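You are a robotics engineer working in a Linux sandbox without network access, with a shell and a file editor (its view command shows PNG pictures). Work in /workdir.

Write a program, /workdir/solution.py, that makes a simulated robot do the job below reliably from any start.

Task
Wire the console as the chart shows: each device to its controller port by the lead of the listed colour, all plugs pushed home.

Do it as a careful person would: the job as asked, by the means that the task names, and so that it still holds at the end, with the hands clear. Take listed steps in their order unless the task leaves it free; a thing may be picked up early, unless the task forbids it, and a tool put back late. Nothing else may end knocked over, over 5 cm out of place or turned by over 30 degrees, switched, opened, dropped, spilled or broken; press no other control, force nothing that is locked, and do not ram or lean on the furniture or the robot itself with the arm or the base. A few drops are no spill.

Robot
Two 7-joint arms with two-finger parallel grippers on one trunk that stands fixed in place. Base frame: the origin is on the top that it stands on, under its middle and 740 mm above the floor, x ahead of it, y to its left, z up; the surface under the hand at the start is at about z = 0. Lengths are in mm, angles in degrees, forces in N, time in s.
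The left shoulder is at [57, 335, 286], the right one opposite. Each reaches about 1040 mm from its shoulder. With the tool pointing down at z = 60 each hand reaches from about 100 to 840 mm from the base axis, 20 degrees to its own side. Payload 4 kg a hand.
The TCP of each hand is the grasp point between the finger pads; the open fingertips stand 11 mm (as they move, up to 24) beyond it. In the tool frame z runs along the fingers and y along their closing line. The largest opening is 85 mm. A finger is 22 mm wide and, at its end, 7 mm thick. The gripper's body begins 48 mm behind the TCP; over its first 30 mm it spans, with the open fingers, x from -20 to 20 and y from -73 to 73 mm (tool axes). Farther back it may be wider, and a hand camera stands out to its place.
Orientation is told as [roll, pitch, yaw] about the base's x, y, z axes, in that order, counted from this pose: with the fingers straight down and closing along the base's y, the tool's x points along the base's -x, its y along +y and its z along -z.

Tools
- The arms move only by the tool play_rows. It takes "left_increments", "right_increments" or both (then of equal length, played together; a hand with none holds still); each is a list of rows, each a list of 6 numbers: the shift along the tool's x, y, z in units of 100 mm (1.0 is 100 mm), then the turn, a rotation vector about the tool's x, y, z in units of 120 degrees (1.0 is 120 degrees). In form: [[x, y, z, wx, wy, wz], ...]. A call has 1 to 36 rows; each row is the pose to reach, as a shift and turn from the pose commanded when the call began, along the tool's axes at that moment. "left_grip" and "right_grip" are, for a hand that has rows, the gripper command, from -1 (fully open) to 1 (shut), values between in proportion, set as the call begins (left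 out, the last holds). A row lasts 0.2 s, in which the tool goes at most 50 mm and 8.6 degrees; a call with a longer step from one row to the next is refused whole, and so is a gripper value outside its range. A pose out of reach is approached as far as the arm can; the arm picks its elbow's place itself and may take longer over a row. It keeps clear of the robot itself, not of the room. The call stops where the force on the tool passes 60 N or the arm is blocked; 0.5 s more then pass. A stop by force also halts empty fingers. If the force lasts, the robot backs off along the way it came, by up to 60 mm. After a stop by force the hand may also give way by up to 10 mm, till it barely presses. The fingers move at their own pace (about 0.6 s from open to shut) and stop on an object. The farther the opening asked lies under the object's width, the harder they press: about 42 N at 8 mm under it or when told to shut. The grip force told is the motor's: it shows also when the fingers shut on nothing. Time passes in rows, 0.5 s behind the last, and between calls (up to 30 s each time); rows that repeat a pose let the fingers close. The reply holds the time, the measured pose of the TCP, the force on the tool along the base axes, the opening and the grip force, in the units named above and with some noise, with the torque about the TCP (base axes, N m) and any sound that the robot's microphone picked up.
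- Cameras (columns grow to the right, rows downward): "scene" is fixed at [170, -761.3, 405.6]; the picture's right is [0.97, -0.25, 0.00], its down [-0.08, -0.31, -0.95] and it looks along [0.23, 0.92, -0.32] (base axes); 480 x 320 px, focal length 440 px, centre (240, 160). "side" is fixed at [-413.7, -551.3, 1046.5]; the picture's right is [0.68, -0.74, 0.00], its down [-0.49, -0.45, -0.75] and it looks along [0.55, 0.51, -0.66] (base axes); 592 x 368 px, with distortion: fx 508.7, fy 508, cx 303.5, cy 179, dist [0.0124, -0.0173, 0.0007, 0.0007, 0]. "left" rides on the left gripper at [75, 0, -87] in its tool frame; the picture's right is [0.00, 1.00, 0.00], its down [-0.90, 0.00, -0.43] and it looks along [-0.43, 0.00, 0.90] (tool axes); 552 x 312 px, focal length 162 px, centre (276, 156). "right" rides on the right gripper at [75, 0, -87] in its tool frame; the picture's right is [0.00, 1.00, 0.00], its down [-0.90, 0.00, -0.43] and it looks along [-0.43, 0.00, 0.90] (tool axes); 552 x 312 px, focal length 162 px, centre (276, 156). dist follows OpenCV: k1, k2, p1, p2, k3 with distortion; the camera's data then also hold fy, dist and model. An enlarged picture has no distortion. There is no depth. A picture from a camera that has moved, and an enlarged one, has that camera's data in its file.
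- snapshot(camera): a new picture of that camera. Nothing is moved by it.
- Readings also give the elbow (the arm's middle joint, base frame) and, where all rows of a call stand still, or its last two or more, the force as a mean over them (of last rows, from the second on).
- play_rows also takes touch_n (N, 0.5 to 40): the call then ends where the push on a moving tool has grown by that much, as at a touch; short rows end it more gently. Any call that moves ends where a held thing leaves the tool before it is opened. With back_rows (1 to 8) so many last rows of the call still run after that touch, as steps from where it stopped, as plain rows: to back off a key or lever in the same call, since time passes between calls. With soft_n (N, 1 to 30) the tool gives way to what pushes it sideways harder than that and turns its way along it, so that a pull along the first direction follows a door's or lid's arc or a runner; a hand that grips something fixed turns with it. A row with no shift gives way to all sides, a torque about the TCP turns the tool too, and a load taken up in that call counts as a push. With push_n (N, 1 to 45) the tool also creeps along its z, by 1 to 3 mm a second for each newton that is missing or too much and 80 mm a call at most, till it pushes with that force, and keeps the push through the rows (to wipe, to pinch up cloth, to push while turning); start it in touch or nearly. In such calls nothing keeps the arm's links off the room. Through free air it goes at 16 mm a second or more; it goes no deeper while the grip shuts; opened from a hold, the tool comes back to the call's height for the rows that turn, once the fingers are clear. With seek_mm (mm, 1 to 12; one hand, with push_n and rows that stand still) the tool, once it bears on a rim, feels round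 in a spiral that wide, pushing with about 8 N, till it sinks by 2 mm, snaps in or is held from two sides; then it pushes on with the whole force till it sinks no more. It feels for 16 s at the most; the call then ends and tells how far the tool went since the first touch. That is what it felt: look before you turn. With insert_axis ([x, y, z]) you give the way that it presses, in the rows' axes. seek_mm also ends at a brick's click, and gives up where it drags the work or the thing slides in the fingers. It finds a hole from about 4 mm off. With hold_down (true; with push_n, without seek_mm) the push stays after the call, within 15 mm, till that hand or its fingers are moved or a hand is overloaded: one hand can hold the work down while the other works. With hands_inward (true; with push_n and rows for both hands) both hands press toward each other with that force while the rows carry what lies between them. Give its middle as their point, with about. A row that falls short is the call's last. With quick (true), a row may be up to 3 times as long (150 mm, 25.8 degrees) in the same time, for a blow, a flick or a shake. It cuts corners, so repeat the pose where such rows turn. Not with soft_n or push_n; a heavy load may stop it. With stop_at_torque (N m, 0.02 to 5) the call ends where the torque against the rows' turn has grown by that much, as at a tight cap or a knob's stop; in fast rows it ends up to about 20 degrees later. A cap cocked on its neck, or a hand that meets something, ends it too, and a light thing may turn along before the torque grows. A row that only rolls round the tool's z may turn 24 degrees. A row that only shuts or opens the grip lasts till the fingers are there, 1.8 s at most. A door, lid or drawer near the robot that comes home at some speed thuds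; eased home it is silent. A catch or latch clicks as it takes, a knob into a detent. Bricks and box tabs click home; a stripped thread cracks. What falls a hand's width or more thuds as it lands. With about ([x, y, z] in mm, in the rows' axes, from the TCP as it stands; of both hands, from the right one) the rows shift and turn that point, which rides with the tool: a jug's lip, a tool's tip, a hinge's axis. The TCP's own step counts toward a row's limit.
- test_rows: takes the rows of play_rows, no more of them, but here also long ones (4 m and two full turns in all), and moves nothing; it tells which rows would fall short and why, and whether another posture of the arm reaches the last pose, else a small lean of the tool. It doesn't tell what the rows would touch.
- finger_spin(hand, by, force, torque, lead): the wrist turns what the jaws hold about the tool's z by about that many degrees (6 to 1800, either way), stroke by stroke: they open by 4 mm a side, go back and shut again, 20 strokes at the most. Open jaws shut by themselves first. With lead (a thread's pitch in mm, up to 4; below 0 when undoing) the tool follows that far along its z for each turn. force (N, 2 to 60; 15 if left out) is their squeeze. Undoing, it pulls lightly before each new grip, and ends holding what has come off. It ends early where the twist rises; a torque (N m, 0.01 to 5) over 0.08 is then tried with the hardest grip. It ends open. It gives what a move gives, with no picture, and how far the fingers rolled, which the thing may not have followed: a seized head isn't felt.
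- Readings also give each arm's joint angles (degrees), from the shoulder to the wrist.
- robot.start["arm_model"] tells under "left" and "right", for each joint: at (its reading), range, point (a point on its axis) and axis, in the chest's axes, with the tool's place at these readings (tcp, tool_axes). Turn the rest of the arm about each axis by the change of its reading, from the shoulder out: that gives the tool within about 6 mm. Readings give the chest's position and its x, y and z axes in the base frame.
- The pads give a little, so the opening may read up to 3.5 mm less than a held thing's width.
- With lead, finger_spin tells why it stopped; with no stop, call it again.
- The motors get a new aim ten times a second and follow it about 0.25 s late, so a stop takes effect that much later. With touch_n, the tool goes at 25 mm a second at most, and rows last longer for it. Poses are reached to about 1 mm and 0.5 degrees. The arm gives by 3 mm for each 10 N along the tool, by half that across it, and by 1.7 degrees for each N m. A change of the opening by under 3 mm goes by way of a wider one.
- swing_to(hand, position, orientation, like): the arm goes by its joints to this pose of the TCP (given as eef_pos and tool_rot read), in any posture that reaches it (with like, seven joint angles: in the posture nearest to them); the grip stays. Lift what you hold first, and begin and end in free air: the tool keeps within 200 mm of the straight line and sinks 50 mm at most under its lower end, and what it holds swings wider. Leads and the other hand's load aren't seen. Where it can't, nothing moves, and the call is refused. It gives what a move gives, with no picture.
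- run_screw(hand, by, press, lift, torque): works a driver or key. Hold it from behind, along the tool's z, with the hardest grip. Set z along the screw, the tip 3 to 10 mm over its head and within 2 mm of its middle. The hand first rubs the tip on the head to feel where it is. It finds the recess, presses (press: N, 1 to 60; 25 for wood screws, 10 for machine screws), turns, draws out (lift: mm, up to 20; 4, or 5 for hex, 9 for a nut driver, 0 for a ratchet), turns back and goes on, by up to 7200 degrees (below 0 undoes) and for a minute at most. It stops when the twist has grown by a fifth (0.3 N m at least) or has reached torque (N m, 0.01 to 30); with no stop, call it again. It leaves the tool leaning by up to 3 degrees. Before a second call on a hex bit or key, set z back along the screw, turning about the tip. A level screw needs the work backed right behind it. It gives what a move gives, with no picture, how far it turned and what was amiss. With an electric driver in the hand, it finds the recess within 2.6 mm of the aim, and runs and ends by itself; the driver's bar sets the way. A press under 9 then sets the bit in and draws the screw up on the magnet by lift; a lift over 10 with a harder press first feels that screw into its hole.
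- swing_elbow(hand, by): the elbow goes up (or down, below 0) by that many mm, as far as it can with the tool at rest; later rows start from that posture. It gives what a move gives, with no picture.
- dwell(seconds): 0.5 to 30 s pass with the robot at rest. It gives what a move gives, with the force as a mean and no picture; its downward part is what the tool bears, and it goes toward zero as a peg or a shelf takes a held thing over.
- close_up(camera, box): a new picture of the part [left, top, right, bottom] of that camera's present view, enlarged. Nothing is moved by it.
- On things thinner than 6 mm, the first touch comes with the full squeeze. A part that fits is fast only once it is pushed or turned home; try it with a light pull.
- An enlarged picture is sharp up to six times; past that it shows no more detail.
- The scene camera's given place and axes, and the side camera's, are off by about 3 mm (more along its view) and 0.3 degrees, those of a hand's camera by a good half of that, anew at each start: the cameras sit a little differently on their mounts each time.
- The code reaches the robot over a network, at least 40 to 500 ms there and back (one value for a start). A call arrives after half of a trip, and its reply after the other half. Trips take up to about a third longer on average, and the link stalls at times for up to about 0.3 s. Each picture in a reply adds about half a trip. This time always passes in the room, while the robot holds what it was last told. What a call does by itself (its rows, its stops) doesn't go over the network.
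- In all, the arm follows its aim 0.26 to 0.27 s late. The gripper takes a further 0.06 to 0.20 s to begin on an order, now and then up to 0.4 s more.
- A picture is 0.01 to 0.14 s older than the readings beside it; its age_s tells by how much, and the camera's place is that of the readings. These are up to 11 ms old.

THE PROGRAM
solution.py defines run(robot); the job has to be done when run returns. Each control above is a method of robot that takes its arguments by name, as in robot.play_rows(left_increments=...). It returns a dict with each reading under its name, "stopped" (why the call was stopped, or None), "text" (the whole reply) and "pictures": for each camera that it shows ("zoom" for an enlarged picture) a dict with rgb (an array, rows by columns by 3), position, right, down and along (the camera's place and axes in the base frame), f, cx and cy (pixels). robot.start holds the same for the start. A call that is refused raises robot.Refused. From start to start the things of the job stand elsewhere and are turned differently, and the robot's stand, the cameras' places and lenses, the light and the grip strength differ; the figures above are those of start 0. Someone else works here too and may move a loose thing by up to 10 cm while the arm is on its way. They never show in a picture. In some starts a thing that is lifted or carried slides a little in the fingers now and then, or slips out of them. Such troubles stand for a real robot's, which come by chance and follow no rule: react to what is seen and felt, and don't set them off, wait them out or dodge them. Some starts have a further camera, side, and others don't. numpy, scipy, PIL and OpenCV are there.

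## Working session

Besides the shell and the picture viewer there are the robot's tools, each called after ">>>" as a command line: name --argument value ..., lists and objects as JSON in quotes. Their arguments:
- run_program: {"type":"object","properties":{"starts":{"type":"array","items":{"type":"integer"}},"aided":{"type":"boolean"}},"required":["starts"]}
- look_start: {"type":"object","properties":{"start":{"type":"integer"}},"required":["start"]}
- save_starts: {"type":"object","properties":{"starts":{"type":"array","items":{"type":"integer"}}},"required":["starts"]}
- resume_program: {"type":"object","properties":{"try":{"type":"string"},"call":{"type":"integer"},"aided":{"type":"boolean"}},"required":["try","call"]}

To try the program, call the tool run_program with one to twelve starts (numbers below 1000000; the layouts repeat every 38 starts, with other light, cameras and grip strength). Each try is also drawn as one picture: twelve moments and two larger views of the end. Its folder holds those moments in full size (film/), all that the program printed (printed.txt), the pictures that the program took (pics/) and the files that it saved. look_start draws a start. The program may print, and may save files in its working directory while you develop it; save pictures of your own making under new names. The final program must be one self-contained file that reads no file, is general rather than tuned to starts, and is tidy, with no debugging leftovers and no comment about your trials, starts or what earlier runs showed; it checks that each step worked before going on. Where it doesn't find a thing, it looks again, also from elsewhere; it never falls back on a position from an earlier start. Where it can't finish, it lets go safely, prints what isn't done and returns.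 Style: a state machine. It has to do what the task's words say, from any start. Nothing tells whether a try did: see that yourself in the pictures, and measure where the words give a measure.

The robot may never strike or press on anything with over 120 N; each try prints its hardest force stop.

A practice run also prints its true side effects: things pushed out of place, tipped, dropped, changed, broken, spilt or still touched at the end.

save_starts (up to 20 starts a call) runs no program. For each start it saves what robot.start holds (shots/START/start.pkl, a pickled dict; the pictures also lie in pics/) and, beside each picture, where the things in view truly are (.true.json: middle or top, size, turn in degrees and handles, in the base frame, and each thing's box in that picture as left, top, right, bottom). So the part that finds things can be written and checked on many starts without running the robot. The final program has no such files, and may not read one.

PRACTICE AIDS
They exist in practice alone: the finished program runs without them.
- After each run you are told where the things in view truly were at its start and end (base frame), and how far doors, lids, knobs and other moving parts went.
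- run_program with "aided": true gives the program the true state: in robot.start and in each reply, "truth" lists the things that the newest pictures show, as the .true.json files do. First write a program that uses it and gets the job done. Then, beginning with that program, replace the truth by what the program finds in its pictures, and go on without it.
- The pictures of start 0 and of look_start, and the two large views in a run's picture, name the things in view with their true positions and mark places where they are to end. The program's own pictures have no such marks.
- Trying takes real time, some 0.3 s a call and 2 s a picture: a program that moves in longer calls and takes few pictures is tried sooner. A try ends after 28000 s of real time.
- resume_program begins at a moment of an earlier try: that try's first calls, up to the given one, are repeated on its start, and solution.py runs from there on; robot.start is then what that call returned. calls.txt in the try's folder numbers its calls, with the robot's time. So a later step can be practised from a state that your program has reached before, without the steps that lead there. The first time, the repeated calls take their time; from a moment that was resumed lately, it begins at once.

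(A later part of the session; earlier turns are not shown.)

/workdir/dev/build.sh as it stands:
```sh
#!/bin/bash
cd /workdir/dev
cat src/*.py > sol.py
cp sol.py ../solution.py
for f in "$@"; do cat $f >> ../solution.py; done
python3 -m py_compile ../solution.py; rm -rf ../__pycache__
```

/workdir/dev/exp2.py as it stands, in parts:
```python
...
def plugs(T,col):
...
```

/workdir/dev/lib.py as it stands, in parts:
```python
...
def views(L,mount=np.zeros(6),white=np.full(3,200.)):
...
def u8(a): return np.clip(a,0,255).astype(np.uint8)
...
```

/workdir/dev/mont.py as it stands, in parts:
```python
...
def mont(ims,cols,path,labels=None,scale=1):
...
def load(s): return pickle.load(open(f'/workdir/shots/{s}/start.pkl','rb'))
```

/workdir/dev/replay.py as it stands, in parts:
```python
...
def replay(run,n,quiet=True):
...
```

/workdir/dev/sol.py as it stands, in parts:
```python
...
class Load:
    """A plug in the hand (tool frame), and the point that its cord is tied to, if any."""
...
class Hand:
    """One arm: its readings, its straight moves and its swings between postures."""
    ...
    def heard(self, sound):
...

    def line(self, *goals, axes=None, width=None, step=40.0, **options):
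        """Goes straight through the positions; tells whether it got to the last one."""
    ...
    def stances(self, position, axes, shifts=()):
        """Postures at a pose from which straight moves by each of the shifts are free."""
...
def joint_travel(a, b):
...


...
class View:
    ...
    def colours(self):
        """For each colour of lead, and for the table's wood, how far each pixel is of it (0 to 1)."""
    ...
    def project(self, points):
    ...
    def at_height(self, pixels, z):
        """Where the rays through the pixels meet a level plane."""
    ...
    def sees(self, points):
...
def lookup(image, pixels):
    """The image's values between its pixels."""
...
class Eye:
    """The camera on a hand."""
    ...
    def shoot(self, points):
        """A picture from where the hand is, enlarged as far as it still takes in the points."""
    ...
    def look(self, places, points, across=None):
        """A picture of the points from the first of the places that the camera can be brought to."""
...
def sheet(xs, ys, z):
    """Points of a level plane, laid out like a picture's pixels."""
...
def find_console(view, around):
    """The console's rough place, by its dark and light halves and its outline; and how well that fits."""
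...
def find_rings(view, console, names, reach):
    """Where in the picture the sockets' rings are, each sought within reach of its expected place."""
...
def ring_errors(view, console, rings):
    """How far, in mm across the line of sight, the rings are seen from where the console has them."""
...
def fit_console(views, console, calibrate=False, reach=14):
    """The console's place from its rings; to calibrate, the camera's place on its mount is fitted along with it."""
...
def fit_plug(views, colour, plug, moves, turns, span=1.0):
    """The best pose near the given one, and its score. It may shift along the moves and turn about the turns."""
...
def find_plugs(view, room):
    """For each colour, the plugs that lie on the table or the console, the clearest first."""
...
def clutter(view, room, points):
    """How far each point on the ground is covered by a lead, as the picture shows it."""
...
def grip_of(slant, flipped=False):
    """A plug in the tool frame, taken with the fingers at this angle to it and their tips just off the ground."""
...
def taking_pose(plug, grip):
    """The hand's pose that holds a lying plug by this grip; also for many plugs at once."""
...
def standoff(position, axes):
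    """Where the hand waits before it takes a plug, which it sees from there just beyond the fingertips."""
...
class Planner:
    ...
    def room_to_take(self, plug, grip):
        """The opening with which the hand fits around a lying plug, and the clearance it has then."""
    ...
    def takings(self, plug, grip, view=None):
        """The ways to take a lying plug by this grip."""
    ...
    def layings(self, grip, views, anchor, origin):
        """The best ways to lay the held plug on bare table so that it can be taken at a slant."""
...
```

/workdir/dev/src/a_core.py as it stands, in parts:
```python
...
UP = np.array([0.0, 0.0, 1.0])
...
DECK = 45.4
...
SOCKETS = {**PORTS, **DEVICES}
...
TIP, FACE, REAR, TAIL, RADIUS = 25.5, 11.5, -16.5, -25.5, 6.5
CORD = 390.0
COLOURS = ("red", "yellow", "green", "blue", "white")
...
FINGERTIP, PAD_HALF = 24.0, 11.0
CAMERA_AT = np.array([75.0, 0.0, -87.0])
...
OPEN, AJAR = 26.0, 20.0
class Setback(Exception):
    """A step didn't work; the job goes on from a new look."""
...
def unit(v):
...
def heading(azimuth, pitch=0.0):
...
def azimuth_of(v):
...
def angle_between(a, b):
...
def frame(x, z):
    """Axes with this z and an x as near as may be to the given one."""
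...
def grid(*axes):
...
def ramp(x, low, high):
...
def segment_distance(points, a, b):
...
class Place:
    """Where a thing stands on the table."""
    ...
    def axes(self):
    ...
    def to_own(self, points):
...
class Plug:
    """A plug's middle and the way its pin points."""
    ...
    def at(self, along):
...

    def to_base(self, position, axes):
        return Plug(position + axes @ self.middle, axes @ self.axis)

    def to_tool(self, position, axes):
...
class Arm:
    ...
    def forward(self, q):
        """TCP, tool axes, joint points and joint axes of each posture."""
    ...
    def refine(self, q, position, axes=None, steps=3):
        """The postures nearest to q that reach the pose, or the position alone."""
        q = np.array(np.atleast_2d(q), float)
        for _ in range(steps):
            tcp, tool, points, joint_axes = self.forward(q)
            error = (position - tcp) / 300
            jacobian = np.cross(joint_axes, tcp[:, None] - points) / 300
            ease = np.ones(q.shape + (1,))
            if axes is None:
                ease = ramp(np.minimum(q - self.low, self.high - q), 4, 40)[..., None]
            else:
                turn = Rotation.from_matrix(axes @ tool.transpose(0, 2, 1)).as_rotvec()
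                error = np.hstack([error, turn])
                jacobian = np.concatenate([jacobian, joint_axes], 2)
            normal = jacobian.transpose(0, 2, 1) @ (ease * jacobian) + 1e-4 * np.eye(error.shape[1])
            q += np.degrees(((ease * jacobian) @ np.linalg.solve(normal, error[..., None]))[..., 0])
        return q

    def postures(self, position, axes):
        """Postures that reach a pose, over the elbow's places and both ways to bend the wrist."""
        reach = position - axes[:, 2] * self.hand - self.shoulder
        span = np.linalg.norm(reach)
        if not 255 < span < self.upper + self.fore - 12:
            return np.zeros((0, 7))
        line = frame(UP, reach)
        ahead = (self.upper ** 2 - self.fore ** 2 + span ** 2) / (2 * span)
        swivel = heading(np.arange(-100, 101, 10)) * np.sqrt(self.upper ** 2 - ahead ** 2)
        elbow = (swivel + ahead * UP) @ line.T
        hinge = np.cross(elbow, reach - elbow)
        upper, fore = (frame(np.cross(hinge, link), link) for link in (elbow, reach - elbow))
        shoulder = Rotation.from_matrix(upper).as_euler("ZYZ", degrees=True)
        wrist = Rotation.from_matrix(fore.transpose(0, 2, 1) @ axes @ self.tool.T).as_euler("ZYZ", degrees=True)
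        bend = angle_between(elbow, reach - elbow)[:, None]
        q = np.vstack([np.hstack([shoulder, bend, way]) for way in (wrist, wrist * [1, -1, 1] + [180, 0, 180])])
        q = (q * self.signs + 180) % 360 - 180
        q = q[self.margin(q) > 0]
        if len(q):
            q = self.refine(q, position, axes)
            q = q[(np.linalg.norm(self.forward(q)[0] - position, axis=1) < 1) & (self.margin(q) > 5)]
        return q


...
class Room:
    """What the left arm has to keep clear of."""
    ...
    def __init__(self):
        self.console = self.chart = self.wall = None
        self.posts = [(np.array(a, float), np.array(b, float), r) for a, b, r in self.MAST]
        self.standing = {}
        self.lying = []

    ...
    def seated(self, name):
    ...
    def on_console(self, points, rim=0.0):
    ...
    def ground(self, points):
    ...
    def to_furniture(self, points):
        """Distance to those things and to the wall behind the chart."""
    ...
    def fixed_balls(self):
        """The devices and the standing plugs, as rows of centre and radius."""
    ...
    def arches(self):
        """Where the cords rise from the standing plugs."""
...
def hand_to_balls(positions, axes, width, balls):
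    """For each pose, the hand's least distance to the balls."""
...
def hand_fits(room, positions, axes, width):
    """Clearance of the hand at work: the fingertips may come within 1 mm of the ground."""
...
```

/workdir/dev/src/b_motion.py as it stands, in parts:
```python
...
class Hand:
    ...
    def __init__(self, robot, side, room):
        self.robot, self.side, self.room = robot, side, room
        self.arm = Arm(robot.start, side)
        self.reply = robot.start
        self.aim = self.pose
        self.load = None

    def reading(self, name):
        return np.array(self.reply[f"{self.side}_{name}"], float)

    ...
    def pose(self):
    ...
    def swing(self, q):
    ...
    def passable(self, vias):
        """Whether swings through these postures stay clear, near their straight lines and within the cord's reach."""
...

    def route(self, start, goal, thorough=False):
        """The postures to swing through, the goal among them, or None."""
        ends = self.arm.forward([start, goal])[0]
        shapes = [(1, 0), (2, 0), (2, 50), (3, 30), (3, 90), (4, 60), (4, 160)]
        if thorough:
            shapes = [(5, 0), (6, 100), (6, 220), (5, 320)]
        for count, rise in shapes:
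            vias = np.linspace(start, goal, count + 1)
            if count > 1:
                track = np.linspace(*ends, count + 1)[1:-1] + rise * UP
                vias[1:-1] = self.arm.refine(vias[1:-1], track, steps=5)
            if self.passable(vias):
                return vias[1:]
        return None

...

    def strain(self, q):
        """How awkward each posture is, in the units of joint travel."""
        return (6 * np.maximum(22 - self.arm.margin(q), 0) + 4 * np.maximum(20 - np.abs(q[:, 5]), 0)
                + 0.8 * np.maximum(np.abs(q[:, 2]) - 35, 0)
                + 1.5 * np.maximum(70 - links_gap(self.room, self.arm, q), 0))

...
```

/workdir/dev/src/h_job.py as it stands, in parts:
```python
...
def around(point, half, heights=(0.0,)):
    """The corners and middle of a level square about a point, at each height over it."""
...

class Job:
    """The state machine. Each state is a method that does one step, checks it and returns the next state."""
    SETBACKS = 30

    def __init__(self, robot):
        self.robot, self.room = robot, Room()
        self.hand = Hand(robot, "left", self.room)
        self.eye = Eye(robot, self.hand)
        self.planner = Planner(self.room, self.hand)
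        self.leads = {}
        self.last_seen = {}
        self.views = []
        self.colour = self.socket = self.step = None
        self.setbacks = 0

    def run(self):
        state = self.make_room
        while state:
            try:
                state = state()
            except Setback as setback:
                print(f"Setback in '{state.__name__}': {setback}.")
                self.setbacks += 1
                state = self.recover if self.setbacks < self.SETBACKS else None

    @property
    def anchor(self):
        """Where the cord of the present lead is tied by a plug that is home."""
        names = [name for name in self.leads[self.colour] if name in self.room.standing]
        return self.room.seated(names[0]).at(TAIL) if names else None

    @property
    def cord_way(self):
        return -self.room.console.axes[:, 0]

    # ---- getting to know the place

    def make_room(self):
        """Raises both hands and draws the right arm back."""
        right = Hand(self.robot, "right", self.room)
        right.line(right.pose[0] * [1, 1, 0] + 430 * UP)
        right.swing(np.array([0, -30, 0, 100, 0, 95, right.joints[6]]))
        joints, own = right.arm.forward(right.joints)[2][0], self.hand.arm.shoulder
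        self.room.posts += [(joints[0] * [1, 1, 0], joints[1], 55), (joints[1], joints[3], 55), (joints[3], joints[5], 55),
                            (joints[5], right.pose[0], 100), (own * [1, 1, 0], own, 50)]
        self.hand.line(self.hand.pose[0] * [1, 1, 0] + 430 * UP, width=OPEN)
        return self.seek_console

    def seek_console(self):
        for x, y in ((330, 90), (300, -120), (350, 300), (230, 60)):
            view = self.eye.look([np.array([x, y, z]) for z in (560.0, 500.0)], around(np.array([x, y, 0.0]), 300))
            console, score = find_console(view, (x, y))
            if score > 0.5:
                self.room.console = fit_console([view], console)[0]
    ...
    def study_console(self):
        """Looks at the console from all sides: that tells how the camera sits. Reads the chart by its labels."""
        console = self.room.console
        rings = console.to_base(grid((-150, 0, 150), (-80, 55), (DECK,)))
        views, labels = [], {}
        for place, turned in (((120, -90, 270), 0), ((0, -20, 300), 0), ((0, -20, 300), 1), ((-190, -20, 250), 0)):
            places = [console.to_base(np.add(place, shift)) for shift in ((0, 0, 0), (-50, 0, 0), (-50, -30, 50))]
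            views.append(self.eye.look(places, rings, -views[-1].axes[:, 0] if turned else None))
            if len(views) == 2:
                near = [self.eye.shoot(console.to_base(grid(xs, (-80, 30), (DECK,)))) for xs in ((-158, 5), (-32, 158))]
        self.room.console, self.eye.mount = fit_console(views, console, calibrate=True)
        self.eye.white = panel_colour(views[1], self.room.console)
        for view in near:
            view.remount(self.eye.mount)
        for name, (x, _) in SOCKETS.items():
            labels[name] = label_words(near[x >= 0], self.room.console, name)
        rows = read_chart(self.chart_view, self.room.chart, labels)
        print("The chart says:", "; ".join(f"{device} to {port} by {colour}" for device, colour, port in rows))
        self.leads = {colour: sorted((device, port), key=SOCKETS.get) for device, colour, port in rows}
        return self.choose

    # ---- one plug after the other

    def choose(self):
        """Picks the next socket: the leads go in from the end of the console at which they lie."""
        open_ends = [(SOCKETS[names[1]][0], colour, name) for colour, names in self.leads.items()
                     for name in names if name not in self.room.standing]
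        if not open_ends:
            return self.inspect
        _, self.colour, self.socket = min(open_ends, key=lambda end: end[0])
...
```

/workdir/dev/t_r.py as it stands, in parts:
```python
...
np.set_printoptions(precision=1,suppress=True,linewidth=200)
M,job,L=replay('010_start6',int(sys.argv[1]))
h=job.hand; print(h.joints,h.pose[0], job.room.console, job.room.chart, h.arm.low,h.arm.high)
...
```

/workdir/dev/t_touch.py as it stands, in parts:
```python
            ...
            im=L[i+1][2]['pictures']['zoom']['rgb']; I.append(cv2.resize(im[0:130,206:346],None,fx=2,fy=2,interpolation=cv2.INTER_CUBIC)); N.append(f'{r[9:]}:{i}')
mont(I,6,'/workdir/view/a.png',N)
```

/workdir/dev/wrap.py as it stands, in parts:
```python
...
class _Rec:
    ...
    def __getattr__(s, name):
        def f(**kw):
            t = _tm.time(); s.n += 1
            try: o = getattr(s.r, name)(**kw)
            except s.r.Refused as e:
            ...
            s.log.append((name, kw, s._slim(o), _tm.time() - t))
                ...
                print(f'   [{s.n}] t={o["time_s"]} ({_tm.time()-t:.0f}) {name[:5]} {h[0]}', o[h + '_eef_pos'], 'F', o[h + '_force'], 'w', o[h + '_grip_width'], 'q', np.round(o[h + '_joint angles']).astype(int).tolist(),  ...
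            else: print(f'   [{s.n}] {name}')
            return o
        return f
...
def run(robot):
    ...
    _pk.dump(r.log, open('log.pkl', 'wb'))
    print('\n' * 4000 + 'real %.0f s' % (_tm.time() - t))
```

```bash
cd /workdir/dev; python3 t_r.py 132; cat > t_r2.py <<'E'
from replay import *
np.set_printoptions(precision=1,suppress=True,linewidth=200)
M,job,L=replay('010_start1',70)
h=job.hand; p=job.plugs[0]; print(p, job.room.console, job.room.chart, job.room.wall)
for sl in (35,42,50):
    g=M.grip_of(sl); pos,ax=M.taking_pose(p,g); w=M.standoff(pos,ax)
    print(sl,job.planner.room_to_take(p,g),len(h.arm.postures(w,ax)),len(h.stances(w,ax)),len(job.planner.takings(p,g)))
M,job,L=replay('010_start1',62)
print(job.step.plug)
for s in job.planner.layings(job.step.grip,job.views,job.anchor,job.step.plug)[:1]:
    p=s.plug; g=M.grip_of(35); print(p,job.planner.room_to_take(p,g),len(job.planner.takings(p,g)))
E
python3 t_r2.py
```

```text
[-64.2  46.1 -20.4 136.2  84.8 -40.5   2.2] [453.2 396.3  99. ] Place(x=np.float64(354.16741129505795), y=np.float64(118.14636517130933), yaw=np.float64(-81.47823424093657)) Place(x=np.float64(513.6160647764857), y=np.float64(115.50077022826743), yaw=np.float64(-91.93259535242449)) [-175. -126. -175.    2. -175. -117. -175.] [175. 126. 175. 145. 175. 117. 175.]
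[ 24.4  34.  -36.3 107.7  30.7  81.7   5. ] 161
   [ 8.8  0.9 17.4 35.3] [65.9 40.  29.1 57.7] [168.8 110.3  97.6 127.7]
   [ 8.8  3.6  4.3 13.9 26.3 35.3] [65.9 45.6 17.6  0.  13.6 57.7] [168.8 121.8  82.3  65.9  86.7 127.7]
   [ 8.8 -2.1 -4.   2.5 16.4 29.1 35.3] [ 65.9  41.7  32.7  61.3  91.9 115.4  57.7] [168.8 180.  164.  159.1 166.2 184.  127.7]
[ 27.4  31.6 -39.  113.3  35.9  78.8   9.8] 163
   [ 8.8  0.5 14.4 31.7] [65.9 40.  30.7 60.5] [168.8 109.9  98.4 130.5]
   [ 8.8  3.6  3.6 11.5 22.3 31.7] [65.9 44.9 18.7  2.7 16.6 60.5] [168.8 121.4  81.9  66.4  88.6 130.5]
   [ 8.8 -2.  -4.4  1.  12.8 24.3 31.7] [ 65.9  42.4  30.7  54.5  92.5 116.1  60.5] [168.8 179.7 163.8 159.1 166.7 185.1 130.5]
[ 20.3  35.9 -34.4 103.2  25.7  83.8  -0.5] 163
   [ 8.8  1.1 20.1 33.2] [65.9 40.4 27.7 53.3] [168.8 111.   97.1 124.5]
   [ 8.8  3.5  4.9 16.  29.8 33.2] [65.9 46.6 17.1 -2.  11.3 53.3] [168.8 122.4  83.2  65.7  84.7 124.5]
   [ 8.8 -2.3 -3.6  3.8 19.4 33.2 33.2] [ 65.9  41.   34.1  66.9  91.5 114.5  53.3] [168.8 180.3 164.5 159.4 165.9 182.9 124.5]
[ 35.7  30.2 -19.3 108.1  24.8  77.5  13.3] 165
   [ 8.8  0.4 17.  36.9] [65.9 40.1 29.3 57.7] [168.8 110.3  97.6 127.7]
   [ 8.8  3.3  3.8 13.4 25.9 36.9] [65.9 45.7 18.3  0.4 13.7 57.7] [168.8 121.8  82.3  65.9  86.7 127.7]
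   [ 8.8 -2.4 -4.4  2.1 16.  28.8 36.9] [ 65.9  40.5  31.5  60.7  92.2 115.9  57.7] [168.8 180.  164.  159.1 166.2 184.  127.7]
Plug(middle=array([441.2, 227.1,   6.5]), axis=array([0.9, 0.4, 0. ])) Place(x=np.float64(297.63336676278163), y=np.float64(-35.20312372051449), yaw=np.float64(-94.09447754272784)) Place(x=np.float64(449.30950106442646), y=np.float64(-114.13748481268988), yaw=np.float64(-87.90031546041135)) Place(x=np.float64(677.1564208423658), y=np.float64(-105.78397371224283), yaw=np.float64(-87.90031546041135))
35 (26.0, np.float64(9.788611490808368)) 0 0 0
42 (26.0, np.float64(10.553044850870862)) 0 0 0
50 (26.0, np.float64(11.328355544951823)) 0 0 0
Plug(middle=array([437.4, 168.7,   6.5]), axis=array([ 1. , -0.1,  0. ]))
Plug(middle=array([441.6, 225.2,   6.5]), axis=array([0.9, 0.5, 0. ])) (26.0, np.float64(4.368069194721542)) 8
```

```bash
cd /workdir/dev; cp -r src src_v1; python3 - <<'E'
import re
def sub(f,a,b,n=1):
    s=open(f).read(); assert s.count(a)>=1,(f,a); open(f,'w').write(s.replace(a,b,n))
f='src/a_core.py'
sub(f,'''            q += np.degrees(((ease * jacobian) @ np.linalg.solve(normal, error[..., None]))[..., 0])
        return q
''','''            q += np.degrees(((ease * jacobian) @ np.linalg.solve(normal, error[..., None]))[..., 0]).clip(-40, 40)
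            if axes is None:
                q = q.clip(self.low + 8, self.high - 8)
        return q
''')
sub(f,'''    def postures(self, position, axes):
        """Postures that reach a pose, over the elbow's places and both ways to bend the wrist."""
        reach = position - axes[:, 2] * self.hand - self.shoulder
        span = np.linalg.norm(reach)
        if not 255 < span < self.upper + self.fore - 12:
            return np.zeros((0, 7))
''','''    def slack(self, position, axes):
        """How far within its reach the wrist is at each pose."""
        span = np.linalg.norm(position - axes[..., 2] * self.hand - self.shoulder, axis=-1)
        return np.minimum(span - 255, self.upper + self.fore - 12 - span)

    def postures(self, position, axes):
        """Postures that reach a pose, over the elbow's places and both ways to bend the wrist."""
        if self.slack(position, axes) < 0:
            return np.zeros((0, 7))
        reach = position - axes[:, 2] * self.hand - self.shoulder
        span = np.linalg.norm(reach)
''')
sub(f,'''        self.standing = {}
''','''        self.standing = {}
''')
f='src/b_motion.py'
s=open(f).read()
a=s.index('    def route('); b=s.index('    def strain(')
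s=s[:a]+'''    def route(self, goal, stray):
        """The postures to swing through, the goal among them, or None. With stray, the ways tried vary by chance."""
        ends = self.arm.forward([self.joints, goal])[0]
        shapes = [(1, 0), (2, 0), (2, 50), (3, 30), (3, 90), (4, 60), (4, 160)]
        for count, rise in [(3, 60), (4, 120), (5, 30), (6, 200)] if stray else shapes:
            vias = np.linspace(self.joints, goal, count + 1)
            if count > 1:
                chance = stray * self.dice.normal(size=10)
                track = np.linspace(*ends, count + 1)[1:-1] + rise * UP + 40 * chance[7:]
                vias[1:-1] = self.arm.refine(vias[1:-1] + 12 * chance[:7], track, steps=6)
            if self.passable(vias):
                return vias[1:]
        return None

    def travel(self, goals):
        """Goes to the first of the postures that there is a way to, and returns its index."""
        for stray in (0, 0.5, 1, 1, 1.5, 2):
            for index, goal in enumerate(goals):
                vias = self.route(goal, stray)
                if vias is not None and all(self.swing(q) for q in vias):
                    return index
        raise Setback("there is no free way for the arm")

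'''+s[b:]
s=s.replace('''        self.load = None

    def reading''','''        self.load = None
        self.dice = np.random.default_rng(0)

    def reading''')
open(f,'w').write(s)
E
cat > src/f2_table.py <<'E'


class Table:
    """What the latest pictures showed of the table top."""
    CELL, CORNER, SIZE = 2.5, np.array([-100.0, -600.0]), (900, 1350)

    def __init__(self):
        self.points = sheet(*(low + np.arange(0, size, self.CELL) for low, size in zip(self.CORNER, self.SIZE)), 2.0)
        self.shares = {name: np.zeros(self.points.shape[:2], np.float32) for name in (*COLOURS, "wood")}

    def note(self, view, room):
        pixels = view.project(self.points)
        steep = np.linalg.norm(self.points - view.position, axis=-1) < 1.8 * view.position[2]
        seen = view.sees(self.points) & steep & ~room.on_console(view.at_height(pixels, DECK), 5)
        for name, share in self.shares.items():
            share[seen] = lookup(view.colours[name], pixels[seen])

    def room_at(self, points, colour):
        """How far the table is bare around each point, but for the lead of this colour."""
        wood = self.shares["wood"]
        own = cv2.dilate(self.shares[colour], cv2.getStructuringElement(cv2.MORPH_ELLIPSE, (13, 13))) > 0.4
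        bare = (wood > 0.5) | (own & (cv2.GaussianBlur(wood, (0, 0), 10) > 0.55))
        distance = self.CELL * cv2.distanceTransform(bare.astype(np.uint8), cv2.DIST_L2, 5)
        return lookup(distance, (points[..., :2] - self.CORNER) / self.CELL)
E
mv src/f2_table.py src/f_table.py; ls src
cat > t_tab.py <<'E'
from replay import replay
from lib import *
I=[]
for r,n in (('010_start1',20),('010_start6',21),('010_start10',25),('010_start13',20)):
    M,job,L=replay(r,n+1)
    V=views(L[:n+2],job.eye.mount,job.eye.white)
    T=Table(); room=Room(); room.console=Place(**vars(job.room.console))
    t=time.time()
    for v in V: T.note(v,room)
    print(len(V),time.time()-t)
    d=T.room_at(T.points,'white')
    im=np.dstack([T.shares['wood']*120+ramp(d,0,100)*135,T.shares['wood']*120,T.shares['white']*200])
    I.append(u8(im)[::-1])
mont(I,4,'/workdir/view/a.png')
E
./build.sh; python3 t_tab.py
```

```text
a_core.py
b_motion.py
c_view.py
d_console.py
e_chart.py
f_plugs.py
f_table.py
g_plan.py
h_job.py
10 1.016878366470337
10 0.8525044918060303
10 0.7881052494049072
10 0.9036283493041992
```

View /workdir/view/a.png

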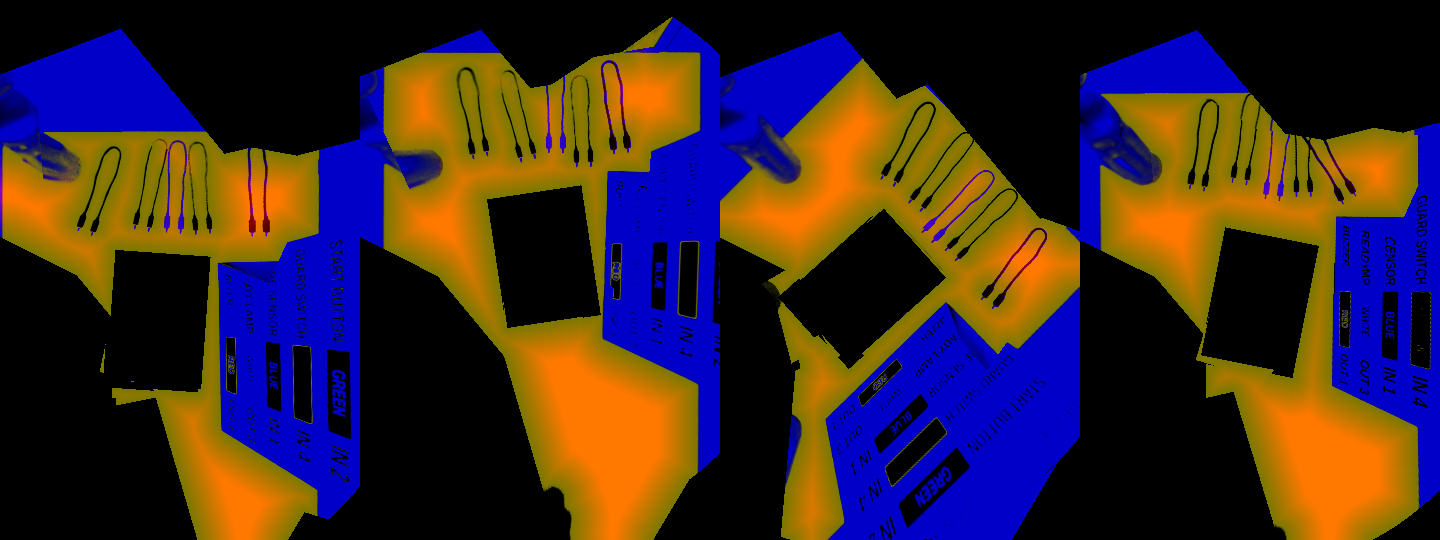

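```bash
cd /workdir/dev; python3 - <<'E'
def sub(f,a,b,n=1):
    s=open(f).read(); assert s.count(a)>=1,(f,a); open(f,'w').write(s.replace(a,b,n))
sub('src/f_table.py','''        own = cv2.dilate(self.shares[colour], cv2.getStructuringElement(cv2.MORPH_ELLIPSE, (13, 13))) > 0.4
''','''        others = np.max([self.shares[name] for name in COLOURS if name not in (colour, "white")], 0)
        own = cv2.dilate(self.shares[colour], cv2.getStructuringElement(cv2.MORPH_ELLIPSE, (13, 13))) > 0.4
        own &= cv2.dilate(others, np.ones((3, 3))) < 0.2
''')
sub('src/a_core.py','''    def to_base(self, position, axes):
        return Plug(''','''    def __getitem__(self, index):
        return Plug(self.middle[index], self.axis[index])

    def turned(self, angle):
        return Plug(self.middle, heading(azimuth_of(self.axis) + angle))

    def to_base(self, position, axes):
        return Plug(''')
E
cat > src/g_plan.py <<'E'


# ---------------------------------------------------------------- planning

PLUGGING_SLANTS = (35, 30, 42, 50)
CARRYING_SLANTS = (90, 70, 110, 50, 130, 35, 145)
BITE, STANDOFF, DROP, LIFT, HOVER, BACK, HANG = 5.3, 70.0, 18.0, 75.0, 95.0, 45.0, 420.0
ANEW, HOPELESS = 300.0, 900.0


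def grip_of(slant, flipped=False):
    """A plug in the tool frame, taken with the fingers at this angle to it and their tips just off the ground."""
    acute = np.radians(min(slant, 180 - slant))
    if slant in PLUGGING_SLANTS and not flipped:
        corner = FACE - 4.4 - 2 * PAD_HALF * np.sin(acute)
    else:
        corner = (FACE + REAR) / 2 - np.sign(90.1 - slant) * min(BITE * (np.tan(acute) - 1 / np.tan(acute)) / 2, PAD_HALF)
    sine, cosine = np.sin(np.radians(slant)), np.cos(np.radians(slant))
    axis, up = np.array([sine, 0, cosine]), np.array([cosine, 0, -sine])
    middle = np.array([-PAD_HALF * np.sign(90.1 - slant), 0, FINGERTIP]) + BITE * up - corner * axis
    mirror = [-1 if flipped else 1, 1, 1]
    return Plug(middle * mirror, axis * mirror)


def taking_pose(plug, grip):
    """The hand's pose that holds a lying plug by this grip; also for many plugs at once."""
    axes = frame(-UP, plug.axis) @ frame(UP, grip.axis).T
    return plug.middle - axes @ grip.middle, axes


def seated_pose(socket, grip, side):
    """The hand's pose that has the held plug home in the socket, with the camera on the given side."""
    axes = frame(heading(side), -UP) @ frame(-UP, grip.axis).T
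    return socket - axes @ grip.at(FACE), axes


def standoff(position, axes, distance=STANDOFF):
    """Where the hand waits before it takes a plug, which it sees from there just beyond the fingertips."""
    if axes[2, 0] > 0.3:
        return position - distance * axes @ unit([0.15, 0, 1]) + DROP * UP
    return position - distance * axes @ unit([0.45, 0, 1])


@dataclass
class Step:
    """A way for the hand to work: its pose and opening, its grip, and the posture to begin from."""
    position: np.ndarray
    axes: np.ndarray
    width: float
    grip: Plug
    posture: np.ndarray
    cost: float

    @property
    def plug(self):
        return self.grip.to_base(self.position, self.axes)


def best_of(steps, count=12):
    return sorted(steps, key=lambda step: step.cost)[:count]


class Planner:
    """Chooses how to take, carry, lay down and plug in."""

    def __init__(self, room, table, hand):
        self.room, self.table, self.hand = room, table, hand

    def steps(self, position, axes, width, grip, postures, cost):
        strains = self.hand.strain(postures) if len(postures) else []
        return [Step(position, axes, width, grip, q, cost + strain) for q, strain in zip(postures, strains)]

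    def from_here(self, steps, weight=1.0):
        """The best of the steps, counting the way to them."""
        for step in steps:
            step.cost += weight * joint_travel(step.posture, self.hand.joints)
        return best_of(steps)

    def brush(self, position, axes, width):
        """The cost of the hand's brushing the cords of standing plugs."""
        return 3 * max(-hand_to_balls(position[None], axes[None], width, self.room.arches())[0], 0)

    # ---- taking

    def room_to_take(self, plug, grip):
        """The opening with which the hand fits around a lying plug, and the clearance it has then."""
        position, axes = taking_pose(plug, grip)
        above = position + DROP * UP
        path = np.vstack([position + np.outer([0, 0.5, 2], DROP * UP), np.linspace(above, standoff(position, axes), 4)])
        room = copy.copy(self.room)
        room.lying = [other for other in room.lying if np.linalg.norm(other.middle - plug.middle) > 9]
        wide, narrow = (hand_fits(room, path, np.tile(axes, (len(path), 1, 1)), width).min() for width in (OPEN, AJAR))
        return (OPEN, wide) if wide > min(3, narrow - 1) else (AJAR, narrow - 1)

    def takings(self, plug, grip, view=None):
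        """The ways to take a lying plug by this grip."""
        position, axes = taking_pose(plug, grip)
        width, gap = self.room_to_take(plug, grip)
        if gap < 0:
            return []
        cost = 15 * max(4 - gap, 0) + self.brush(position, axes, width)
        if view:
            tips = grid(np.arange(-12, 5, 4), np.outer((-1, 1), (10, width / 2 + 2, width / 2 + 7)).ravel())
            feet = plug.middle + tips @ [plug.axis, axes[:, 1]] - 4.5 * UP
            cost += 1500 * clutter(view, self.room, feet).mean()
        for distance in (STANDOFF, 0.55 * STANDOFF):
            wait = standoff(position, axes, distance)
            q = self.hand.stances(wait, axes, [position - wait, position + LIFT * UP - wait])
            if len(q):
                return self.steps(position, axes, width, grip, q, cost + STANDOFF - distance)
        return []

    def direct(self, plugs, name, view, cord_way):
        """The best ways to take one of the plugs so that it can be plugged in."""
        steps = []
        for slant in PLUGGING_SLANTS:
            grip = grip_of(slant)
            takings = [step for plug in plugs for step in self.takings(plug, grip, view)]
            ends = self.pluggings(name, grip, cord_way) if takings else []
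            postures, costs = np.array([end.posture for end in ends]), np.array([end.cost for end in ends])
            for step in takings if ends else ():
                step.cost += (0.5 * joint_travel(step.posture, postures) + costs).min() + 5 * abs(slant - PLUGGING_SLANTS[0])
                steps.append(step)
            if min((step.cost for step in steps), default=np.inf) < 150:
                break
        return self.from_here(steps, 0.3)

    def aside(self, plugs, view):
        """The best ways to take one of the plugs only to lay it down elsewhere."""
        steps = []
        for plug, slant, flipped in itertools.product(plugs, CARRYING_SLANTS, (False, True)):
            for step in self.takings(plug, grip_of(slant, flipped), view):
                step.cost += 2 * abs(slant - 90)
                steps.append(step)
        return self.from_here(steps, 0.3)

    def trouble(self, plug):
        """What it would cost to take a plug that lay like this: ANEW if only to lay it down again."""
        for slant in (35, 50):
            steps = self.takings(plug, grip_of(slant))
            if steps:
                return min(best_of(steps)[0].cost + 5 * (slant - 35), ANEW - 50)
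        return ANEW if any(self.takings(plug, grip_of(90, flipped)) for flipped in (False, True)) else HOPELESS

    # ---- plugging in

    def room_to_plug(self, position, axes):
        path = position + np.vstack([np.outer([0, 15, 30, 50, HOVER], UP), np.outer([-20, -BACK], axes[:, 2])])
        return hand_fits(self.room, path, np.tile(axes, (len(path), 1, 1)), AJAR + 2).min()

    def pluggings(self, name, grip, cord_way):
        """The ways to bring a held plug home; its cord leaves on the side away from the camera."""
        steps, socket, balls = [], self.room.socket(name), self.room.fixed_balls()
        for side in np.arange(0, 360, 15) + self.room.console.yaw:
            position, axes = seated_pose(socket, grip, side)
            gap = self.room_to_plug(position, axes)
            if gap > 1:
                q = self.hand.stances(position + HOVER * UP, axes, [-HOVER * UP, -HOVER * UP - BACK * axes[:, 2]])
                sight = segment_distance(balls[:, :3], socket, position + 22 * UP + axes @ CAMERA_AT) - balls[:, 3]
                cost = (15 * max(4 - gap, 0) + self.brush(position, axes, AJAR) + 10 * np.clip(8 - sight.min(), 0, 8)
                        + 0.004 * angle_between(-heading(side), cord_way) ** 2)
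                steps += self.steps(position, axes, AJAR, grip, q, cost)
        return steps

    def passings(self, point, grip, goal):
        """Postures, best first, that have the held plug pin down with its cord hanging near the point."""
        poses = [seated_pose(point + 30 * heading(side), grip, side) for side in range(0, 360, 20)]
        q = np.vstack([self.hand.arm.postures(*pose) for pose in poses])
        if not len(q):
            return q
        order = np.argsort(np.hypot(joint_travel(q, self.hand.joints), joint_travel(q, goal)) + self.hand.strain(q))
        return q[order[self.hand.gap(q)[order] > 20]][:6]

    # ---- laying down

    def spots(self, colour, least):
        """Points of the table with this much room around them, and the room that each has."""
        points = self.room.console.to_base(grid(np.arange(-460, 421, 20), np.arange(-320, 321, 20), (RADIUS,)))
        free = np.minimum(self.table.room_at(points, colour), self.room.to_furniture(points + 70 * UP) - 45)
        keep = (free > least) & ~self.room.on_console(points, least)
        return points[keep], free[keep]

    def landing(self, colour, names, avoid):
        """Which socket the first plug of a lead goes to, and where the other one is to land on the way there."""
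        points, free = self.spots(colour, 10)
        retake, choices = grip_of(PLUGGING_SLANTS[0]), []
        for name in names:
            away = (points - self.room.socket(name)) * [1, 1, 0]
            plugs, reach = Plug(points, unit(away)), np.linalg.norm(away, axis=1)
            costs = 5 * np.maximum(75 - free, 0) + 1.5 * np.abs(reach - 0.63 * CORD) + nearness(points, avoid)
            costs[(reach > 0.74 * CORD) | (reach < 0.35 * CORD)] += HOPELESS
            order = np.argsort(costs)[:80]
            pose = taking_pose(plugs[order], retake)
            awkward = (self.hand.arm.slack(*pose) < 30) | (hand_fits(self.room, *pose, OPEN) < 3)
            for k in order[np.argsort(costs[order] + ANEW / 2 * awkward)[:8]]:
                troubles = [self.trouble(plugs[k].turned(angle)) for angle in (-35, 0, 35)]
                choices.append((costs[k] + np.mean(troubles), name, points[k]))
        if not choices:
            raise Setback("there is no room on the table for the lead")
        return min(choices, key=lambda choice: choice[0])[1:]

    def layings(self, colour, grip, anchor, origin, avoid):
        """The best ways to lay the held plug on bare table so that it can be taken at a slant."""
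        points, free = self.spots(colour, 18)
        azimuths = np.arange(0, 360, 20)
        plugs = Plug(points.repeat(len(azimuths), 0), np.tile(heading(azimuths), (len(points), 1)))
        costs = (6 * np.maximum(45 - free.repeat(len(azimuths)), 0) + 0.5 * angle_between(plugs.axis, origin.axis)
                 + 0.4 * np.linalg.norm(plugs.middle - origin.middle, axis=1) + nearness(plugs.middle, avoid))
        if anchor is not None:
            stretch = np.linalg.norm((plugs.at(TAIL - 35) - anchor)[:, :2], axis=1)
            costs += np.where(stretch < 0.75 * CORD, 4 * np.maximum(stretch - 0.58 * CORD, 0), np.inf)
        retake = grip_of(PLUGGING_SLANTS[0])
        for later, least in ((retake, 35), (grip, 15)):
            costs[self.hand.arm.slack(*taking_pose(plugs, later)) < least] = np.inf
        steps, places = [], 0
        for batch in np.array_split(np.argsort(costs)[:np.isfinite(costs).sum()], 30):
            for k in batch[hand_fits(self.room, *taking_pose(plugs[batch], retake), OPEN + 16) > 5] if len(batch) else ():
                ways = self.takings(plugs[k], grip)
                trouble = max(self.trouble(plugs[k].turned(angle)) for angle in (-12, 12)) if ways else HOPELESS
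                for step in ways if trouble < ANEW else ():
                    step.cost += costs[k] + trouble
                    steps.append(step)
                places += trouble < ANEW
                if places > 12:
                    return self.from_here(steps, 0.5)
        return self.from_here(steps, 0.5)


def nearness(points, places):
    """The cost of being near places where something has gone wrong before."""
    distances = np.linalg.norm(points[:, None, :2] - np.reshape(places, (-1, 3))[:, :2], axis=-1)
    return 250 * ramp(distances, 70, 20).sum(1)
E
python3 - <<'E'
s=open('/workdir/dev/src/h_job.py').read()
head=s[:s.index('class Job:')]
know=s[s.index('    # ---- getting to know the place'):s.index('    # ---- one plug after the other')].replace('return self.choose','return self.survey')
new=head+'''class Job:
    """The state machine. Each state is a method that does one step, checks it and returns the next state."""
    SETBACKS = 12

    def __init__(self, robot):
        self.robot, self.room, self.table = robot, Room(), Table()
        self.hand = Hand(robot, "left", self.room)
        self.eye = Eye(robot, self.hand)
        self.planner = Planner(self.room, self.table, self.hand)
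        self.leads = {}
        self.expected = {}
        self.tried = {colour: [] for colour in COLOURS}
        self.troubles = dict.fromkeys((None, *COLOURS), 0)
        self.chart_view = self.view = self.colour = self.socket = self.step = self.plugs = None
        self.direct = False
        self.pushes = 0

    def run(self):
        state = self.make_room
        while state:
            try:
                state = state()
            except Setback as setback:
                print(f"Setback in '{state.__name__}': {setback}.")
                self.troubles[self.colour] += 1
                state = self.recover if self.setbacks < self.SETBACKS else None

    @property
    def setbacks(self):
        return sum(self.troubles.values())

    def open_sockets(self, colour):
        return [name for name in self.leads[colour] if name not in self.room.standing]

    @property
    def anchor(self):
        """Where the cord of the present lead is tied by a plug that is home."""
        names = [name for name in self.leads[self.colour] if name in self.room.standing]
        return self.room.seated(names[0]).at(TAIL) if names else None

    @property
    def far_way(self):
        """The way along the console that leads away from the loose leads."""
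        return self.room.console.axes[:, 0]

'''+know+'''    def survey(self):
        """Looks over the console and the table around it, and follows the console if it has been moved."""
        console = self.room.console
        points = console.to_base(grid((-250, 60, 370), (-240, -60, 100), (0,)))
        view = self.eye.look([console.to_base(place) for place in ((30, -70, 430), (-20, -20, 430), (0, 0, 480))], points)
        rough, score = find_console(view, (console.x, console.y))
        if score < 0.4:
            return self.seek_console
        moved = np.linalg.norm(rough.to_base([150, 0, 0]) - console.to_base([150, 0, 0])) > 14
        near = self.eye.shoot(rough.to_base(grid((-165, 165), (-70, 70), (DECK, 100))))
        try:
            fitted = fit_console([near], rough if moved else console)[0]
            print("   console", round(score, 2), np.round([fitted.x - console.x, fitted.y - console.y, fitted.yaw - console.yaw], 1))
            if np.linalg.norm(fitted.to_base([150, 0, 0]) - console.to_base([150, 0, 0])) > 3:
                self.room.console = fitted
        except Setback:
            if moved:
                raise
        self.table.note(view, self.room)
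        return self.carry if self.hand.load else self.choose

    # ---- one plug after the other

    def choose(self):
        """Picks the next lead. The farthest go in first, so that no cord is drawn across a finished one."""
        colours = [colour for colour in self.leads if self.open_sockets(colour)]
        if not colours:
            return self.inspect
        self.colour = min(colours, key=lambda c: (self.troubles[c] // 4, -sum(SOCKETS[name][0] for name in self.leads[c])))
        return self.find_plug

    def lookouts(self):
        """Where to look for a plug, the likeliest first: (camera places, points to take in)."""
        console = self.room.console
        if self.colour in self.expected:
            spot = self.expected[self.colour] * [1, 1, 0]
            yield [spot + [x, 0, 330] for x in (0, 80, -80, 160)], around(spot, 140)
        for x, y, half in ((-270, 0, (110, 290)), (-270, -170, (200, 160)), (-270, 190, (200, 160)),
                           (0, -40, (220, 190)), (-480, 0, (130, 290)), (240, -40, (130, 220))):
            points = console.to_base(grid((x - half[0], x, x + half[0]), (y - half[1], y, y + half[1]), (0,)))
            yield [console.to_base([x + dx, y + dy, 380]) for dx, dy in ((0, 0), (0, 80), (0, -80), (-90, 0))], points

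    def find_plug(self):
        for places, points in self.lookouts():
            try:
                self.view = self.eye.look(places, points)
            except Setback:
                continue
            self.table.note(self.view, self.room)
            found = find_plugs(self.view, self.room)
            self.room.lying = [plug for plug in self.room.lying if not self.view.sees(plug.middle)] + sum(found.values(), [])
            self.plugs = found[self.colour][:len(self.open_sockets(self.colour))]
            if self.plugs:
                return self.approach
        raise Setback(f"no loose {self.colour} plug is found")

    def approach(self):
        steps = self.planner.direct(self.plugs, self.open_sockets(self.colour)[0], self.view, self.far_way)
        self.direct = bool(steps)
        steps = steps or self.planner.aside(self.plugs, self.view)
        if not steps:
            raise Setback(f"the hand has no room at the {self.colour} plug")
        self.step = steps[self.hand.travel([step.posture for step in steps])]
        own = self.room.console.to_own(self.step.plug.middle)[:2]
        print(f"Taking {self.colour} at {np.round(own)} az {(azimuth_of(self.step.plug.axis) - self.room.console.yaw + 180) % 360 - 180:.0f} slant {angle_between(self.step.grip.axis, UP):.0f} cost {self.step.cost:.0f}", self.direct)
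        return self.take

    def take(self):
        """Looks at the plug from near, and grips it if it still lies there."""
        hand, step = self.hand, self.step
        view = self.eye.shoot(around(step.plug.middle, 40))
        plug, score = fit_plug([view], self.colour, step.plug, np.eye(3)[:2], [UP], 1.3)
        print("   near", round(score, 2), np.round(plug.middle - step.plug.middle, 1), np.round(angle_between(plug.axis, step.plug.axis)))
        if score < 0.6:
            raise Setback(f"the {self.colour} plug isn't where it was seen")
        position, axes = taking_pose(plug, step.grip)
        if not hand.line(position + DROP * UP, axes=axes, width=step.width, step=5, touch_n=8):
            raise Setback("the hand was stopped on its way to the plug")
        hand.line(position + (position + DROP * UP - hand.pose[0]) * [1, 1, 0], touch_n=6, step=3)
        if hand.pose[0][2] - position[2] > 2.5:
            raise Setback("the fingers came down on something")
        hand.grip(0)
        if not 10.5 < hand.width < 15:
            raise Setback(f"the fingers closed to {hand.width:.0f} mm, not on a plug")
        held = plug.to_tool(*hand.pose)
        hand.load = Load(Plug(held.middle * [1, 0, 1], unit(held.axis * [1, 0, 1])), self.anchor)
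        self.room.lying = [other for other in self.room.lying if np.linalg.norm(other.middle - plug.middle) > 12]
        self.expected[self.colour] = plug.middle
        hand.line(hand.aim[0] + LIFT * UP, step=25)
        self.check_grip()
        if not self.direct:
            return self.lay_down
        return self.hoist if self.anchor is None else self.throw

    def check_grip(self):
        if self.hand.width < 10.5:
            self.hand.load = None
            self.expected[self.colour] = self.hand.pose[0]
            raise Setback(f"the {self.colour} plug slipped out of the fingers")

    def lay_down(self):
        hand, tried = self.hand, self.tried[self.colour]
        steps = self.planner.layings(self.colour, self.step.grip, self.anchor, hand.load.plug.to_base(*hand.pose), tried)
        if not steps:
            raise Setback("there is no place to lay the plug")
        step = steps[hand.travel([step.posture for step in steps])]
        self.check_grip()
        hand.line(step.position + DROP * UP, step=25)
        hand.line(step.position + 0.3 * UP, touch_n=4, step=3)
        hand.grip(step.width)
        hand.load = None
        hand.line(hand.aim[0] + LIFT * UP, step=25)
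        self.expected[self.colour] = step.plug.middle
        tried.append(step.plug.middle)
        if len(tried) % 4 == 0:
            raise Setback(f"the {self.colour} plug has been laid down often")
        return self.find_plug

    def pass_through(self, points, cord_way):
        """Carries the held plug through those of the points that it can reach, on the way to its socket."""
        hand, grip = self.hand, self.hand.load.plug
        ends = self.planner.from_here(self.planner.pluggings(self.socket, grip, cord_way), 0.5)
        for point in points if ends else ():
            try:
                hand.travel(self.planner.passings(point, grip, ends[0].posture))
            except Setback as e:
                print("   skipped", np.round(point), e)
                continue
            self.check_grip()

    def hoist(self):
        """Lifts the lead by its first plug, so that the other one lands on bare table."""
        self.room.lying = [plug for plug in self.room.lying if plug not in self.plugs]
        self.socket, spot = self.planner.landing(self.colour, self.leads[self.colour], self.tried[self.colour])
        print("   landing", self.socket, np.round(self.room.console.to_own(spot)[:2]))
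        self.expected[self.colour] = spot
        self.tried[self.colour].append(spot)
        self.cord_way = unit((spot - self.room.socket(self.socket)) * [1, 1, 0])
        self.pass_through([place * [1, 1, 0] + HANG * UP for place in (self.hand.pose[0], spot)], self.cord_way)
        return self.carry

    def throw(self):
        """Takes the second plug over and beyond the first, so that the cord's loop falls clear of the open sockets."""
        self.socket, self.cord_way = self.open_sockets(self.colour)[0], self.far_way
        middle = self.room.console.to_base([self.room.console.to_own(self.anchor)[0], 0, 0])
        points = [middle + ahead * self.far_way + z * UP for ahead, z in ((0, 320), (190, 250), (200, 160))]
        beyond = (self.hand.pose[0] - middle) @ self.far_way > 100
        self.pass_through([] if beyond else points, self.cord_way)
        return self.carry

    def carry(self):
        hand = self.hand
        steps = self.planner.from_here(self.planner.pluggings(self.socket, hand.load.plug, self.cord_way), 0.5)
        self.step = steps[hand.travel([step.posture for step in steps])]
        print("   side", round(azimuth_of(self.room.console.axes.T @ self.step.axes[:, 0])), "cost", round(self.step.cost))
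        self.check_grip()
        self.pushes = 0
        return self.aim

    def aim(self):
        """Sets the pin just over the socket, as the camera sees it."""
        hand, room, step = self.hand, self.room, self.step
        view = self.eye.shoot(around(room.socket(self.socket), 45))
        rings = find_rings(view, room.console, [name for name in SOCKETS if name not in room.standing], 8)
        print("   rings", len(rings), rings and np.round(ring_errors(view, room.console, rings).mean(0), 2))
        if not hand.line(step.position + 50 * UP, step=25) or not hand.line(step.position + 21 * UP, step=5, touch_n=6):
            raise Setback("the hand was stopped on its way to the socket")
        self.check_grip()
        view = self.eye.shoot(around(room.socket(self.socket), 13, (0, 25)))
        ring = find_rings(view, room.console, [self.socket], 5)
        forward, sideways = unit(step.axes[:, :2].T * [1, 1, 0])
        error = (room.socket(self.socket) - hand.load.plug.to_base(*hand.pose).at(TIP)) * [1, 1, 0] + 0.8 * forward
        if ring:
            error -= ring_errors(view, room.console, ring)[0, 0] * sideways
        print("   ring", ring and np.round(ring_errors(view, room.console, ring)[0], 2), np.round(error, 1))
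        step.position = hand.aim[0] + error - 21 * UP
        return self.push if ring else self.sweep

    def sweep(self):
        """Pushes any cord off the socket with the pin."""
        hand, step = self.hand, self.step
        forward, sideways = unit(step.axes[:, :2].T * [1, 1, 0])
        level = step.position + (TIP - FACE) * UP
        hand.line(level + 7 * UP + 6 * forward, axes=step.axes, step=10)
        hand.line(level - 3 * UP + 6 * forward, touch_n=3, step=2)
        level[2] = min(hand.pose[0][2], level[2] + 2) + 1.5
        hand.line(level + 6 * forward)
        goals = []
        for way, reach in ((forward, 26), (sideways, 16), (-sideways, 16), (-forward, 16)):
            path = level + np.outer(np.arange(0, reach + 1, 2), way)
            free = hand_fits(self.room, path, np.tile(step.axes, (len(path), 1, 1)), 2 * RADIUS) > 1.5
            goals += [path[max(np.argmin(np.r_[free, False]) - 1, 0)]] * 2 + [level]
        hand.line(*goals, step=8, touch_n=8)
        print("   swept", hand.reply["stopped"])
        self.eye.shoot(around(self.room.socket(self.socket), 13, (0, 25)))
        return self.push

    def push(self):
        hand, step = self.hand, self.step
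        above = step.position + 18 * UP
        hand.line(above, above, axes=step.axes, step=10)
        hand.line(above, above, push_n=26, seek_mm=5 + 3 * self.pushes, insert_axis=hand.load.plug.axis.tolist())
        self.pushes += 1
        print("   depth", round(DECK - hand.load.plug.to_base(*hand.pose).at(TIP)[2], 1), np.round((hand.pose[0] - step.position)[:2], 1), round(float(angle_between(hand.pose[1][:, 2], step.axes[:, 2])), 1), hand.heard("snap"))
        if hand.heard("snap"):
            return self.let_go
        self.eye.shoot(around(self.room.socket(self.socket), 13, (0, 25)))
        hand.line(hand.aim[0] + 22 * UP, step=6)
        self.check_grip()
        if self.pushes < 3:
            return self.sweep
        hand.line(step.position + HOVER * UP, axes=step.axes, step=25)
        raise Setback(f"the plug didn't go home in {self.socket}")

    def let_go(self):
        hand = self.hand
        hand.grip(AJAR + 2)
        hand.load = None
        hand.line(hand.aim[0] - BACK * hand.aim[1][:, 2], step=15)
        plug = self.room.seated(self.socket)
        view = self.eye.shoot(around(plug.middle, 20, (-20, 35)))
        fitted, score = fit_plug([view], self.colour, plug, [UP], [], 1.0)
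        print("   standing", round(score, 2), np.round(fitted.middle[2] - plug.middle[2], 1))
        self.room.standing[self.socket] = self.colour
        hand.line(hand.aim[0] + 70 * UP, step=25)
        print(f"The {self.colour} plug is home in {self.socket}.")
        return self.find_plug if self.open_sockets(self.colour) else self.survey

    def inspect(self):
        console = self.room.console
        for place in ((0, -230, 260), (-260, -60, 260), (200, -100, 280)):
            self.eye.look([console.to_base(np.add(place, shift)) for shift in ((0, 0, 0), (-50, 40, 30), (0, 80, 60))], console.to_base(grid((-170, 170), (-70, 70), (DECK, 100))))
        return None

    def recover(self):
        hand = self.hand
        if hand.load:
            return self.lay_down
        if hand.pose[0][2] < 130:
            hand.line(hand.pose[0] + 8 * UP, width=OPEN, step=2)
            hand.line(hand.pose[0] + LIFT * UP, step=25)
        return self.choose if self.leads else self.seek_console


def run(robot):
    Job(robot).run()
'''
open('/workdir/dev/src/h_job.py','w').write(new)
E
python3 - <<'E'
s=open('/workdir/dev/wrap.py').read()
s=s.replace("print('\\n' * 4000 + ","print(' ' * 4000 + ")
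s=s.replace('''            else: print(f'   [{s.n}] {name}')
''','''                if name == 'swing_to' and h == 'left' and o['left_grip_width'] < 15:
                    z = s.r.close_up(camera='scene', box=[60, 0, 480, 280]); s.film.append((s.n, cv2.imencode('.jpg', z['pictures']['zoom']['rgb'])[1]))
            else: print(f'   [{s.n}] {name}')
''').replace("s.n = 0","s.n = 0; s.film = []").replace("    print(' ' * 4000","    _pk.dump(r.film, open('film.pkl', 'wb'))\n    print(' ' * 4000")
open('/workdir/dev/wrap.py','w').write(s)
E
./build.sh wrap.py; tail -5 wrap.py
```

```text
    try: _run(r)
    except Exception: print(_tb.format_exc())
    _pk.dump(r.log, open('log.pkl', 'wb'))
    _pk.dump(r.film, open('film.pkl', 'wb'))
    print(' ' * 4000 + 'real %.0f s' % (_tm.time() - t))
```

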